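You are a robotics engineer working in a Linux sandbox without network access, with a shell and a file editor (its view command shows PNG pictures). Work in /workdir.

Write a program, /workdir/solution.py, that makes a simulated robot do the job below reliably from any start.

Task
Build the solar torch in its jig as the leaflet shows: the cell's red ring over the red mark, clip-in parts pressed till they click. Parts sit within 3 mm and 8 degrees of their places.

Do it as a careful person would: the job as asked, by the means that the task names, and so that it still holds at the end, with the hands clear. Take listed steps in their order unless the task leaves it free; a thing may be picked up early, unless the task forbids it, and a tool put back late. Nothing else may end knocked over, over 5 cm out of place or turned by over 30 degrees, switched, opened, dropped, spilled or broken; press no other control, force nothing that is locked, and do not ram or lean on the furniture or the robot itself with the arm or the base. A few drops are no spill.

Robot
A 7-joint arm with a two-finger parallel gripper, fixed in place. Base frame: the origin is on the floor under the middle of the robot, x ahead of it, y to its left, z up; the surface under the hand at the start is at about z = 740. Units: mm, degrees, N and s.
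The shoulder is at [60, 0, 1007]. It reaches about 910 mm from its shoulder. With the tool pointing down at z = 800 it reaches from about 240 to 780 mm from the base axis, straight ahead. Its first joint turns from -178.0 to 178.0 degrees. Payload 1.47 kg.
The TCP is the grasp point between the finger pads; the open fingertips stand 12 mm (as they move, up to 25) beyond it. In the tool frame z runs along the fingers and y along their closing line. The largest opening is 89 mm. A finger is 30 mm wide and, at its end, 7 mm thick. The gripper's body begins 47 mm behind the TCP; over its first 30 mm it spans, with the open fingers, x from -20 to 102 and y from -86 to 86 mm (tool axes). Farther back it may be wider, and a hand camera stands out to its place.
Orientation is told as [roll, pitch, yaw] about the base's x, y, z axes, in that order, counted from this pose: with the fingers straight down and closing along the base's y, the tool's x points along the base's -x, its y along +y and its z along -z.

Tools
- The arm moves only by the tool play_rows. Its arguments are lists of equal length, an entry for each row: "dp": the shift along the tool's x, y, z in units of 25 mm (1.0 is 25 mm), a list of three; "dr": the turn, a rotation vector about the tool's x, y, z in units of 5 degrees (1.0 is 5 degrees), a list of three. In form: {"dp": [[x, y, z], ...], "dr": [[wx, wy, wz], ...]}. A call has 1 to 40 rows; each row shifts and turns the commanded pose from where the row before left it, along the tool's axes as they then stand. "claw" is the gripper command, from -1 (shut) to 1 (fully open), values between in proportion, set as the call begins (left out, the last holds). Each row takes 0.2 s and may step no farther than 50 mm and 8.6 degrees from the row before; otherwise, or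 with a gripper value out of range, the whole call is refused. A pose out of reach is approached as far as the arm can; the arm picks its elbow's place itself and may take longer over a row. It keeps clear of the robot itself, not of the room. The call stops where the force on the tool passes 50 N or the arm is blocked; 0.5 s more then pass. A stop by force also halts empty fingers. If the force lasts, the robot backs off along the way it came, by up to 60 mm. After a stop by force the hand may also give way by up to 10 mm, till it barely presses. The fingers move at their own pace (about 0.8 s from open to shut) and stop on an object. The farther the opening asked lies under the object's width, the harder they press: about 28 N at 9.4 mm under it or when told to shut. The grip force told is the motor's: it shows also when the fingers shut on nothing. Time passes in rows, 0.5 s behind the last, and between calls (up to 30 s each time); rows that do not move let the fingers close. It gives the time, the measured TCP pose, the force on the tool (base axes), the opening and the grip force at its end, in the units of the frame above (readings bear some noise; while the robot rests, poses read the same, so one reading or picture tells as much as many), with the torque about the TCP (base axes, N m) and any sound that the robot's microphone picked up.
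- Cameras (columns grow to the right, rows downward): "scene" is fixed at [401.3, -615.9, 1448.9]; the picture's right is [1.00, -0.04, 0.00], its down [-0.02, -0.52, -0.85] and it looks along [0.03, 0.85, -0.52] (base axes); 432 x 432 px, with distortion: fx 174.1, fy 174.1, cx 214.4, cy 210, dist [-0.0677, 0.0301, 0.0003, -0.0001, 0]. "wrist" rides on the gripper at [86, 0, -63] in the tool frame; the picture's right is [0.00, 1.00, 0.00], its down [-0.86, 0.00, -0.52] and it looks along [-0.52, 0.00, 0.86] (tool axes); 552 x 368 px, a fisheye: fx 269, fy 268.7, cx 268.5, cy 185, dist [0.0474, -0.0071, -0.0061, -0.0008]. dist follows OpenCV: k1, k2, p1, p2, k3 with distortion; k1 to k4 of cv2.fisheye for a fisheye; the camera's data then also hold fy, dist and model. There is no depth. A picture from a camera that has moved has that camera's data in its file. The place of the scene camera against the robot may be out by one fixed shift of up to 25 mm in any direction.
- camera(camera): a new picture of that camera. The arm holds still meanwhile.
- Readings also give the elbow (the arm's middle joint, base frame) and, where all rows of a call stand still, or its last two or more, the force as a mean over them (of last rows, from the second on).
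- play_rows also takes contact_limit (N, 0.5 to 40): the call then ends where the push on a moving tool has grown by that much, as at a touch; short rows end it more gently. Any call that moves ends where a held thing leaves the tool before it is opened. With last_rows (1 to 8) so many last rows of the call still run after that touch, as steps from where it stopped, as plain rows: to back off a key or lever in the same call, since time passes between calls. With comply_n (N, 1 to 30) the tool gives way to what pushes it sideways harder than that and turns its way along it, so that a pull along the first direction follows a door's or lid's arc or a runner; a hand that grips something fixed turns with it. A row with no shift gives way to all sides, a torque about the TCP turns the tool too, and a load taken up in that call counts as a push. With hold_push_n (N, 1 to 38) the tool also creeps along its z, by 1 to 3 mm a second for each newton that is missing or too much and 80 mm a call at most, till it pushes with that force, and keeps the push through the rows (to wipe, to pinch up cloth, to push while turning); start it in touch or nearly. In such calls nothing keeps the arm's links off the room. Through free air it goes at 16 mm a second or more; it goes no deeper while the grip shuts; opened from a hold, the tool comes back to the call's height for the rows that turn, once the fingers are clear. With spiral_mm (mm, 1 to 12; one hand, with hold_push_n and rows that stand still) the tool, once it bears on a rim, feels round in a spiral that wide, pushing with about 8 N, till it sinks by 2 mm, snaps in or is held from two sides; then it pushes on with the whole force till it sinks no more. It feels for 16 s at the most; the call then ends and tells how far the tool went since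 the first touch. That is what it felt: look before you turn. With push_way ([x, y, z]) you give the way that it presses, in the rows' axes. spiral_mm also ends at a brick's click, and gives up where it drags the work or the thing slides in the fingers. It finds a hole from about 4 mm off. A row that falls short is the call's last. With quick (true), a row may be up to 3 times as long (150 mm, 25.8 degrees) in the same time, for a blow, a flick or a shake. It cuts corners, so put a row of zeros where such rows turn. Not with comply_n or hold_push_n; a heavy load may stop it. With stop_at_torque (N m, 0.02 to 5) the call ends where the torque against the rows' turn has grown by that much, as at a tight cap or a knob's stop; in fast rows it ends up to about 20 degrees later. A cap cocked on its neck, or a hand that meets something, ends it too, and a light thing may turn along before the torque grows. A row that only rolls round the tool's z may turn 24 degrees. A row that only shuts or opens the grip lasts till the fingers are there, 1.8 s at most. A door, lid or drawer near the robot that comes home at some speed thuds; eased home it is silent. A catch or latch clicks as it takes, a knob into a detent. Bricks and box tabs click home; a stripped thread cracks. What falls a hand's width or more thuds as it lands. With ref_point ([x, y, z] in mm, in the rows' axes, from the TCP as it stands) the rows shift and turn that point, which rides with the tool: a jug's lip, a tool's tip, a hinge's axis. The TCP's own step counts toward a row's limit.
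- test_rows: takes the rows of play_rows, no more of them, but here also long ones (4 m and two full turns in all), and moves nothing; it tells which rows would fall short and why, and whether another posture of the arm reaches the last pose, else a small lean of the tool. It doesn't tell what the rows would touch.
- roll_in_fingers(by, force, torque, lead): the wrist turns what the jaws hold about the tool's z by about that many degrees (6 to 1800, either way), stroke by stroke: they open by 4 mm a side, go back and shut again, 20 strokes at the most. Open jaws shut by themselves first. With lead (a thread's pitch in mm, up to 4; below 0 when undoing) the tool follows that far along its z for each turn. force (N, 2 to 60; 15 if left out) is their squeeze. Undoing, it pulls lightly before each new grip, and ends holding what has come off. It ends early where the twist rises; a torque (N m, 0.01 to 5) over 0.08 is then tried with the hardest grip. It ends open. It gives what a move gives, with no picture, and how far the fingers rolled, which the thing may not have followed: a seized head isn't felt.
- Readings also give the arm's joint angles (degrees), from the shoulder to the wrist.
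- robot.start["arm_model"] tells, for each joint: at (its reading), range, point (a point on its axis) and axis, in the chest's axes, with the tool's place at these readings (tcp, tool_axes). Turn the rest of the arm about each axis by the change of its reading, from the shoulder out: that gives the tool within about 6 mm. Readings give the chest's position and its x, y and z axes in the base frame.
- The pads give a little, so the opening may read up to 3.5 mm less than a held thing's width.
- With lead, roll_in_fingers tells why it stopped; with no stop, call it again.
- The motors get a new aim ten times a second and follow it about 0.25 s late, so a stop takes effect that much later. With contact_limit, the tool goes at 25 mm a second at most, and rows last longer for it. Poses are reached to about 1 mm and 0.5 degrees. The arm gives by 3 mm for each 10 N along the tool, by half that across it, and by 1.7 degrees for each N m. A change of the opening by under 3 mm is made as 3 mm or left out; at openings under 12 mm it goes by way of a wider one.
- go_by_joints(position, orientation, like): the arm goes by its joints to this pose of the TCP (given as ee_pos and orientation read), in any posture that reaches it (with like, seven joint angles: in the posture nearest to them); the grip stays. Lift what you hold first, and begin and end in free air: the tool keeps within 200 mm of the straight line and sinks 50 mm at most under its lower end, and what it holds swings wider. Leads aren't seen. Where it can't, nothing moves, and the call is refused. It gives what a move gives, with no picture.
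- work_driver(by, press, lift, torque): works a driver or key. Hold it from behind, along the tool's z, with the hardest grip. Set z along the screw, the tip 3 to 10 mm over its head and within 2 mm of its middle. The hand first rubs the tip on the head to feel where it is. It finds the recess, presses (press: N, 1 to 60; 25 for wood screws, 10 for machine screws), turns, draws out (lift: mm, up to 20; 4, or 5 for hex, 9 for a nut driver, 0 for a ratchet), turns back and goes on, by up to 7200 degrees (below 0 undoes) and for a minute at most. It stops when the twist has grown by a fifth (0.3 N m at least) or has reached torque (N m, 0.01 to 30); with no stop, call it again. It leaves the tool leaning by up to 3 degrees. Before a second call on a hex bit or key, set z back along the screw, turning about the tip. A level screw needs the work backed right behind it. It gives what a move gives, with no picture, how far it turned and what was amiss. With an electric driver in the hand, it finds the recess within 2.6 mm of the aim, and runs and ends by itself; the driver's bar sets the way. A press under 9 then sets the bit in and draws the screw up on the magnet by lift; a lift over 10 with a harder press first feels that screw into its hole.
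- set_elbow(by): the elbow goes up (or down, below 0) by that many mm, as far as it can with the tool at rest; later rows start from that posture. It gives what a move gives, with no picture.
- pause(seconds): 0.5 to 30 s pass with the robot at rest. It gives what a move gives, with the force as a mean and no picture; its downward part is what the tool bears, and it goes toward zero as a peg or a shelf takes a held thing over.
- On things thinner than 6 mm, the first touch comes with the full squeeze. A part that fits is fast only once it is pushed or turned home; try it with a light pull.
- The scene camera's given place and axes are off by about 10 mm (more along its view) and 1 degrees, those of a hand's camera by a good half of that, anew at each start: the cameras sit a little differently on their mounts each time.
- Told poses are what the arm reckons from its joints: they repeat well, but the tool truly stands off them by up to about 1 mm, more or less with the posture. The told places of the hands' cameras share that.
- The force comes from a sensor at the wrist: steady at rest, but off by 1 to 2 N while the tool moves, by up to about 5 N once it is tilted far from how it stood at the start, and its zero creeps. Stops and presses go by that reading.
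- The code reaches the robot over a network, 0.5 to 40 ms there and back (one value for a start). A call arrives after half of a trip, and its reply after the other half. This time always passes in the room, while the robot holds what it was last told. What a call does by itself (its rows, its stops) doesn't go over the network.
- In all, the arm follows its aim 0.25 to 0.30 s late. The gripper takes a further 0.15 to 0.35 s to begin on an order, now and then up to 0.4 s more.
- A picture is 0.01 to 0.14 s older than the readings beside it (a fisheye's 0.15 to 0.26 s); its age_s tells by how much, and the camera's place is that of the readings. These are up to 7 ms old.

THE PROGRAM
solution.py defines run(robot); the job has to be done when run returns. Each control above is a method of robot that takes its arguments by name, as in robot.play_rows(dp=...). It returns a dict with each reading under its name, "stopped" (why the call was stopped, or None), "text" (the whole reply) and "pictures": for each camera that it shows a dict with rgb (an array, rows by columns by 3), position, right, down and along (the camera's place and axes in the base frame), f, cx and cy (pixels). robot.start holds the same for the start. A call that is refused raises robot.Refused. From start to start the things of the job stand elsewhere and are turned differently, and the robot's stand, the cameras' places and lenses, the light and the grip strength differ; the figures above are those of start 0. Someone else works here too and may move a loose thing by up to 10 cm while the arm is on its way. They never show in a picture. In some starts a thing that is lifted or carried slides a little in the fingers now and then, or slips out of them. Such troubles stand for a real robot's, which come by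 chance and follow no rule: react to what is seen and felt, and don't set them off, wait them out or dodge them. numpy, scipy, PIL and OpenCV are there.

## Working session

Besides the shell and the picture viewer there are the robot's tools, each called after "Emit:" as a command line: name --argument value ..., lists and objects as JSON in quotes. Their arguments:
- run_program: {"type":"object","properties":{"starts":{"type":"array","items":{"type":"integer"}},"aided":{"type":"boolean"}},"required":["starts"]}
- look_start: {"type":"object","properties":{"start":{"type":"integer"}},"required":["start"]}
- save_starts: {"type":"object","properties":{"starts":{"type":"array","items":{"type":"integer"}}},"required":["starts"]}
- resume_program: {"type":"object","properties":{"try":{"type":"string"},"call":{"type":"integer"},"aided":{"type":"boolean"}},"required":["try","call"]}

Start 0 reads:
time: 0.0
ee_pos: [320.6, 161.7, 1094.0]
orientation: [0.0, 0.0, 0.3]
force: [0.0, 0.0, 0.0]
wrist_torque: [0.0, 0.0, 0.0]
finger_gap: 88.7
finger_force: 0.0
joint angles: [55.8, -34.9, -16.6, 125.8, -9.4, 88.0, -137.9]
elbow: [0.9, -113.0, 1276.1]
chest position: [-0.3, 0.0, 1006.9]
chest axes: [[1.0, 0.0004, 0.0], [-0.0004, 1.0, 0.0], [0.0, 0.0, 1.0]]
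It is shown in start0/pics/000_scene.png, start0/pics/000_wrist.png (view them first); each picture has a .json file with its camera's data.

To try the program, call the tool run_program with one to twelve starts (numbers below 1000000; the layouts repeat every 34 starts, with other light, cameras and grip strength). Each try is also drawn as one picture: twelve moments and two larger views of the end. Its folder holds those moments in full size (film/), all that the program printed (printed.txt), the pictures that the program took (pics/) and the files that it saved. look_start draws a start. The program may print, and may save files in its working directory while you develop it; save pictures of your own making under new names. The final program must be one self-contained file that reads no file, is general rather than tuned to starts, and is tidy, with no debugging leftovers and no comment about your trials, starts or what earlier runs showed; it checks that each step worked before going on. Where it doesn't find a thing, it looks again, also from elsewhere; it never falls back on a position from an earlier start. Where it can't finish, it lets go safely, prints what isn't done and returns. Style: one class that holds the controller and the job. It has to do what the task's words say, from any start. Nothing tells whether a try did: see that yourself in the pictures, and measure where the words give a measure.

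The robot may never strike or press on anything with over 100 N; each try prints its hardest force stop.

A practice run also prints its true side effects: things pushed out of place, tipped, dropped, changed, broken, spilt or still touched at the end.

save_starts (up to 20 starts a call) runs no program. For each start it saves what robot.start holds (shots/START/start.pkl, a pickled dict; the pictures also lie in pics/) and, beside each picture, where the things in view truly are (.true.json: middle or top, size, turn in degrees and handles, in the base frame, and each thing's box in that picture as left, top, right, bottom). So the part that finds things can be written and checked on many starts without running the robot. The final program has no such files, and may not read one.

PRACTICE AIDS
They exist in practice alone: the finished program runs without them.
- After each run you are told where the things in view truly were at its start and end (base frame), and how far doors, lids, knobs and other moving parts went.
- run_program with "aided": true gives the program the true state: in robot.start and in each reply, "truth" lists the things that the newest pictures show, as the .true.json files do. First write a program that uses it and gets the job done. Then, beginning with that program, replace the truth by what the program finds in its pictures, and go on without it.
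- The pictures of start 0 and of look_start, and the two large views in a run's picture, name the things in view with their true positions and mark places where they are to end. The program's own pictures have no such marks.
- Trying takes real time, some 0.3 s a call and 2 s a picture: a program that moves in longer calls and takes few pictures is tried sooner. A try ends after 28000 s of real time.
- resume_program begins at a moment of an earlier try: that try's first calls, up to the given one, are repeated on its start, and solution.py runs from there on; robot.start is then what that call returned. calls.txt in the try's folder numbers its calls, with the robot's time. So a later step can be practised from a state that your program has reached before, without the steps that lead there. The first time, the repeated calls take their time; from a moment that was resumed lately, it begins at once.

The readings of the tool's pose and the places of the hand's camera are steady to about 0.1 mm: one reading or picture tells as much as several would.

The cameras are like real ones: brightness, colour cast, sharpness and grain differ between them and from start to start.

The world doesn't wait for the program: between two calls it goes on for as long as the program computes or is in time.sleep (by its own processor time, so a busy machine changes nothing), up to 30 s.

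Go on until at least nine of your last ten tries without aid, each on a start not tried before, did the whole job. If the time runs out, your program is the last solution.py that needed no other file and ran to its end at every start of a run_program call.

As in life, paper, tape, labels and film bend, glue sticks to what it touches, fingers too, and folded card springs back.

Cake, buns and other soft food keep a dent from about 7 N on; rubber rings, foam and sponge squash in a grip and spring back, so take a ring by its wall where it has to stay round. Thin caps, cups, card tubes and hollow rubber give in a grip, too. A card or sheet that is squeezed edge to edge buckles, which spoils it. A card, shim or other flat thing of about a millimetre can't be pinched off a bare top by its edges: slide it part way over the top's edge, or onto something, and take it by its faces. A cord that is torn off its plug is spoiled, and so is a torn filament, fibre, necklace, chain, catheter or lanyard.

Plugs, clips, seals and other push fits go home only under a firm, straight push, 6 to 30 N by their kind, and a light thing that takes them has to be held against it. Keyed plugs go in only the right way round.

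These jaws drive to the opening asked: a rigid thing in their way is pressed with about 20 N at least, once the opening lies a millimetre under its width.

```bash
cd /workdir && ls -laR . | head -50 && cat start0/pics/*.json; nproc; free -g; python3 -c "import cv2, numpy, scipy; print(cv2.__version__, numpy.__version__, scipy.__version__)"
```

```text
.:
total 16
drwxr-xr-x  4 agent agent 4096 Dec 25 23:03 .
drwxr-xr-x 22 root  root  4096 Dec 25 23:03 ..
drwxr-xr-x  2 agent agent 4096 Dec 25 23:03 pics
drwxr-xr-x  3 agent agent 4096 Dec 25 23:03 start0

./pics:
total 8
drwxr-xr-x 2 agent agent 4096 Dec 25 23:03 .
drwxr-xr-x 4 agent agent 4096 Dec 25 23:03 ..

./start0:
total 12
drwxr-xr-x 3 agent agent 4096 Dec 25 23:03 .
drwxr-xr-x 4 agent agent 4096 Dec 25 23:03 ..
drwxr-xr-x 2 agent agent 4096 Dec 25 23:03 pics

./start0/pics:
total 620
drwxr-xr-x 2 agent agent   4096 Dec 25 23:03 .
drwxr-xr-x 3 agent agent   4096 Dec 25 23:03 ..
-rw-r--r-- 1 agent agent    274 Jan  1  1970 000_scene.json
-rw-r--r-- 1 agent agent 289854 Jan  1  1970 000_scene.png
-rw-r--r-- 1 agent agent    272 Jan  1  1970 000_wrist.json
-rw-r--r-- 1 agent agent 324112 Jan  1  1970 000_wrist.png
{"position": [401.3, -615.9, 1448.9], "right": [0.9993, -0.0382, 0.0], "down": [-0.02, -0.5233, -0.8519], "along": [0.0326, 0.8513, -0.5236], "f": 174.1, "cx": 214.4, "cy": 210.0, "fy": 174.1, "dist": [-0.0677, 0.0301, 0.0003, -0.0001, 0], "model": "radial", "age_s": 0.039}{"position": [233.5, 161.7, 1156.8], "right": [-0.0052, 1.0, -0.0002], "down": [0.8546, 0.0045, 0.5193], "along": [0.5193, 0.0025, -0.8546], "f": 269.0, "cx": 268.5, "cy": 185.0, "fy": 268.7, "dist": [0.0474, -0.0071, -0.0061, -0.0008], "model": "fisheye", "age_s": 0.181}2
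               total        used        free      shared  buff/cache   available
Mem:               3           0           3           0           0           3
Swap:              0           0           0
4.12.0 2.3.5 1.16.1
```

View /workdir/start0/pics/000_scene.png

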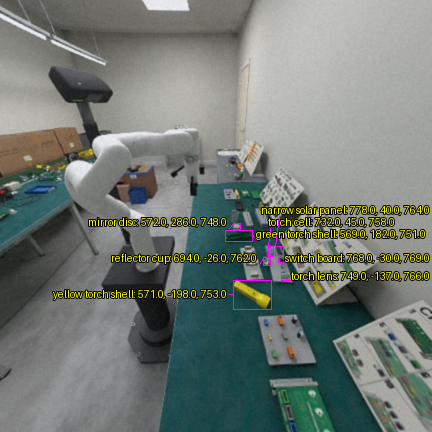

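View /workdir/start0/pics/000_wrist.png

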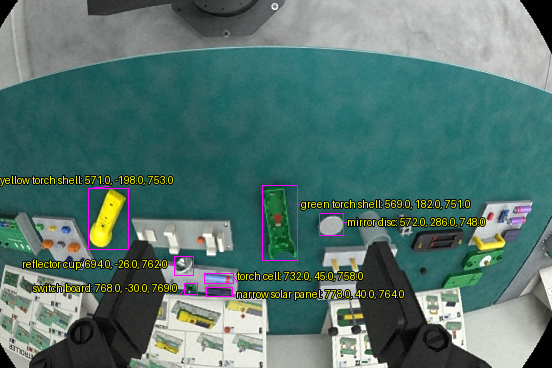

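Emit:
save_starts --starts '[0,1,2,3,4,5,6,7,8,9,10,11,12,13,14,15,16,17,18,19]'

```text
shots/0: start.pkl, pics/000_scene.true.json, pics/000_wrist.true.json
shots/1: start.pkl, pics/000_scene.true.json, pics/000_wrist.true.json
shots/2: start.pkl, pics/000_scene.true.json, pics/000_wrist.true.json
shots/3: start.pkl, pics/000_scene.true.json, pics/000_wrist.true.json
shots/4: start.pkl, pics/000_scene.true.json, pics/000_wrist.true.json
shots/5: start.pkl, pics/000_scene.true.json, pics/000_wrist.true.json
shots/6: start.pkl, pics/000_scene.true.json, pics/000_wrist.true.json
shots/7: start.pkl, pics/000_scene.true.json, pics/000_wrist.true.json
shots/8: start.pkl, pics/000_scene.true.json, pics/000_wrist.true.json
shots/9: start.pkl, pics/000_scene.true.json, pics/000_wrist.true.json
shots/10: start.pkl, pics/000_scene.true.json, pics/000_wrist.true.json
shots/11: start.pkl, pics/000_scene.true.json, pics/000_wrist.true.json
shots/12: start.pkl, pics/000_scene.true.json, pics/000_wrist.true.json
shots/13: start.pkl, pics/000_scene.true.json, pics/000_wrist.true.json
shots/14: start.pkl, pics/000_scene.true.json, pics/000_wrist.true.json
shots/15: start.pkl, pics/000_scene.true.json, pics/000_wrist.true.json
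shots/16: start.pkl, pics/000_scene.true.json, pics/000_wrist.true.json
shots/17: start.pkl, pics/000_scene.true.json, pics/000_wrist.true.json
shots/18: start.pkl, pics/000_scene.true.json, pics/000_wrist.true.json
shots/19: start.pkl, pics/000_scene.true.json, pics/000_wrist.true.json
```

Emit:
look_start --start 1

```text
time: 0.0
ee_pos: [-76.6, -426.7, 1017.0]
orientation: [0.0, 0.0, 0.0]
force: [0.0, 0.0, 0.0]
wrist_torque: [0.0, 0.0, 0.0]
finger_gap: 88.8
finger_force: 0.0
joint angles: [-106.7, -5.7, -1.0, 115.0, -0.1, 70.7, 72.3]
elbow: [52.0, -22.0, 1304.0]
chest position: [-0.1, -0.0, 1007.1]
chest axes: [[1.0, 0.0, 0.0], [0.0, 1.0, 0.0], [0.0, 0.0, 1.0]]
pictures: runs/002_start1/pics/000_scene.png, runs/002_start1/pics/000_wrist.png
```

```bash
cd /workdir && ls -R shots/0 runs; cat shots/0/pics/*.true.json; python3 -c "
import pickle
d=pickle.load(open('shots/0/start.pkl','rb'))
for k,v in d.items():
    if k=='pictures':
        for c,p in v.items():
            print(c,{a:(b if a!='rgb' else b.shape) for a,b in p.items()})
    else: print(k,v)
"
```

```text
runs:
002_start1

runs/002_start1:
pics

runs/002_start1/pics:
000_scene.json
000_scene.png
000_wrist.json
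000_wrist.png

shots/0:
pics
start.pkl

shots/0/pics:
000_scene.json
000_scene.png
000_scene.true.json
000_wrist.json
000_wrist.png
000_wrist.true.json
{"time_s": 0.0, "things": [{"name": "green torch shell", "centre": [569.0, 182.0, 751.0], "size": [166.0, 54.0, 30.0], "yaw": 8.0, "tilt": 4, "foot_top_z": [731.0, 772.0], "box": [225, 230, 252, 241]}, {"name": "switch board", "centre": [768.0, -30.0, 769.0], "size": [31.0, 27.0, 14.0], "yaw": -96.0, "tilt": 0, "foot_top_z": [762.0, 777.0], "box": [278, 257, 285, 262]}, {"name": "reflector cup", "centre": [694.0, -26.0, 762.0], "size": [27.0, 46.0, 46.0], "yaw": -161.0, "tilt": 27, "foot_top_z": [731.0, 793.0], "box": [263, 257, 270, 265]}, {"name": "torch lens", "centre": [749.0, -137.0, 766.0], "size": [3.0, 46.0, 46.0], "yaw": -96.0, "tilt": 0, "foot_top_z": [743.0, 789.0], "box": [281, 275, 291, 280]}, {"name": "torch cell", "centre": [732.0, 45.0, 758.0], "size": [65.0, 18.0, 18.0], "yaw": 84.0, "tilt": 11, "foot_top_z": [747.0, 769.0], "box": [268, 246, 273, 256]}, {"name": "yellow torch shell", "centre": [571.0, -198.0, 753.0], "size": [166.0, 54.0, 26.0], "yaw": -38.0, "tilt": 0, "foot_top_z": [740.0, 766.0], "box": [233, 280, 271, 309]}, {"name": "narrow solar panel", "centre": [778.0, 40.0, 764.0], "size": [64.0, 26.0, 3.0], "yaw": -96.0, "tilt": 0, "foot_top_z": [762.0, 765.0], "box": [275, 246, 283, 255]}, {"name": "mirror disc", "centre": [572.0, 286.0, 748.0], "size": [49.0, 49.0, 17.0], "yaw": -90.0, "tilt": 0, "foot_top_z": [740.0, 757.0], "box": [233, 223, 240, 229]}]}{"time_s": 0.0, "things": [{"name": "green torch shell", "centre": [569.0, 182.0, 751.0], "size": [166.0, 54.0, 30.0], "yaw": 8.0, "tilt": 4, "foot_top_z": [731.0, 772.0], "box": [262, 185, 297, 260]}, {"name": "switch board", "centre": [768.0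, -30.0, 769.0], "size": [31.0, 27.0, 14.0], "yaw": -96.0, "tilt": 0, "foot_top_z": [762.0, 777.0], "box": [184, 283, 197, 294]}, {"name": "reflector cup", "centre": [694.0, -26.0, 762.0], "size": [27.0, 46.0, 46.0], "yaw": -161.0, "tilt": 27, "foot_top_z": [731.0, 793.0], "box": [174, 256, 193, 275]}, {"name": "torch lens", "centre": [749.0, -137.0, 766.0], "size": [3.0, 46.0, 46.0], "yaw": -96.0, "tilt": 0, "foot_top_z": [743.0, 789.0]}, {"name": "torch cell", "centre": [732.0, 45.0, 758.0], "size": [65.0, 18.0, 18.0], "yaw": 84.0, "tilt": 11, "foot_top_z": [747.0, 769.0], "box": [204, 273, 233, 283]}, {"name": "yellow torch shell", "centre": [571.0, -198.0, 753.0], "size": [166.0, 54.0, 26.0], "yaw": -38.0, "tilt": 0, "foot_top_z": [740.0, 766.0], "box": [88, 188, 128, 249]}, {"name": "narrow solar panel", "centre": [778.0, 40.0, 764.0], "size": [64.0, 26.0, 3.0], "yaw": -96.0, "tilt": 0, "foot_top_z": [762.0, 765.0], "box": [206, 287, 232, 296]}, {"name": "mirror disc", "centre": [572.0, 286.0, 748.0], "size": [49.0, 49.0, 17.0], "yaw": -90.0, "tilt": 0, "foot_top_z": [740.0, 757.0], "box": [319, 213, 343, 235]}]}stopped None
text time: 0.0
ee_pos: [320.6, 161.7, 1094.0]
orientation: [0.0, 0.0, 0.3]
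force: [0.0, 0.0, 0.0]
wrist_torque: [0.0, 0.0, 0.0]
finger_gap: 88.7
finger_force: 0.0
joint angles: [55.8, -34.9, -16.6, 125.8, -9.4, 88.0, -137.9]
elbow: [0.9, -113.0, 1276.1]
chest position: [-0.3, 0.0, 1006.9]
chest axes: [[1.0, 0.0004, 0.0], [-0.0004, 1.0, 0.0], [0.0, 0.0, 1.0]]
time 0.0
ee_pos [320.6, 161.7, 1094.0]
orientation [0.0, 0.0, 0.3]
force [0.0, 0.0, 0.0]
wrist_torque [0.0, 0.0, 0.0]
finger_gap 88.7
finger_force 0.0
joint angles [55.8, -34.9, -16.6, 125.8, -9.4, 88.0, -137.9]
elbow [0.9, -113.0, 1276.1]
chest position [-0.3, 0.0, 1006.9]
chest axes [[1.0, 0.0004, 0.0], [-0.0004, 1.0, 0.0], [0.0, 0.0, 1.0]]
scene {'position': array([ 401.3, -615.9, 1448.9]), 'right': array([ 0.9993, -0.0382,  0.    ]), 'down': array([-0.02  , -0.5233, -0.8519]), 'along': array([ 0.0326,  0.8513, -0.5236]), 'f': 174.1, 'cx': 214.4, 'cy': 210.0, 'fy': 174.1, 'dist': array([-0.0677,  0.0301,  0.0003, -0.0001,  0.    ]), 'model': 'radial', 'age_s': 0.039, 'rgb': (432, 432, 3)}
wrist {'position': array([ 233.5,  161.7, 1156.8]), 'right': array([-5.2e-03,  1.0e+00, -2.0e-04]), 'down': array([0.8546, 0.0045, 0.5193]), 'along': array([ 0.5193,  0.0025, -0.8546]), 'f': 269.0, 'cx': 268.5, 'cy': 185.0, 'fy': 268.7, 'dist': array([ 0.0474, -0.0071, -0.0061, -0.0008]), 'model': 'fisheye', 'age_s': 0.181, 'rgb': (368, 552, 3)}
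arm_model {'at': [55.78, -34.92, -16.56, 125.78, -9.41, 88.02, -137.85], 'range': [[-175.0, 175.0], [-116.0, 118.0], [-175.0, 175.0], [-3.0, 181.0], [-175.0, 175.0], [-95.0, 178.0], [-175.0, 175.0]], 'point': [[60.0, 0.0, 0.0], [60.0, 0.0, 0.0], [-34.3, -138.7, 240.2], [1.2, -113.0, 269.1], [264.5, 110.3, 333.8], [264.5, 110.3, 333.8], [320.7, 161.5, 236.8]], 'axis': [[0.0, 0.0, 1.0], [-0.8268, 0.5624, 0.0], [-0.322, -0.4733, 0.82], [-0.6611, 0.7323, 0.1631], [0.738, 0.6739, -0.0342], [-0.6743, 0.7385, -0.0003], [0.0004, 0.0, -1.0]], 'slides': [False, False, False, False, False, False, False], 'tcp': [320.7, 161.5, 87.0], 'tool_axes': [[-1.0, -0.0044, -0.0004], [-0.0044, 1.0, 0.0], [0.0004, 0.0, -1.0]]}
```

View /workdir/runs/002_start1/pics/000_scene.png

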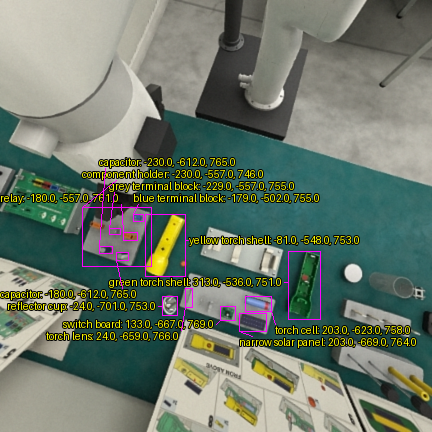

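View /workdir/runs/002_start1/pics/000_wrist.png

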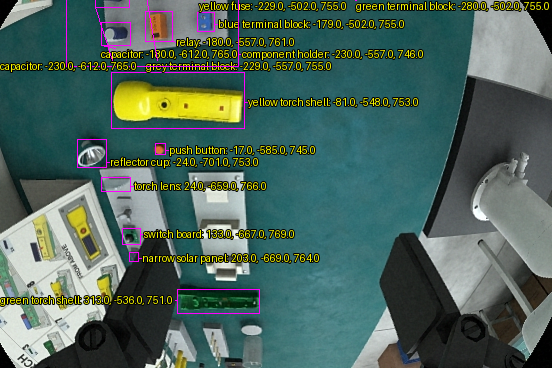

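Emit:
save_starts --starts '[20,21,22,23,24,25,26,27,28,29,30,31,32,33]'

```text
shots/20: start.pkl, pics/000_scene.true.json, pics/000_wrist.true.json
shots/21: start.pkl, pics/000_scene.true.json, pics/000_wrist.true.json
shots/22: start.pkl, pics/000_scene.true.json, pics/000_wrist.true.json
shots/23: start.pkl, pics/000_scene.true.json, pics/000_wrist.true.json
shots/24: start.pkl, pics/000_scene.true.json, pics/000_wrist.true.json
shots/25: start.pkl, pics/000_scene.true.json, pics/000_wrist.true.json
shots/26: start.pkl, pics/000_scene.true.json, pics/000_wrist.true.json
shots/27: start.pkl, pics/000_scene.true.json, pics/000_wrist.true.json
shots/28: start.pkl, pics/000_scene.true.json, pics/000_wrist.true.json
shots/29: start.pkl, pics/000_scene.true.json, pics/000_wrist.true.json
shots/30: start.pkl, pics/000_scene.true.json, pics/000_wrist.true.json
shots/31: start.pkl, pics/000_scene.true.json, pics/000_wrist.true.json
shots/32: start.pkl, pics/000_scene.true.json, pics/000_wrist.true.json
shots/33: start.pkl, pics/000_scene.true.json, pics/000_wrist.true.json
```

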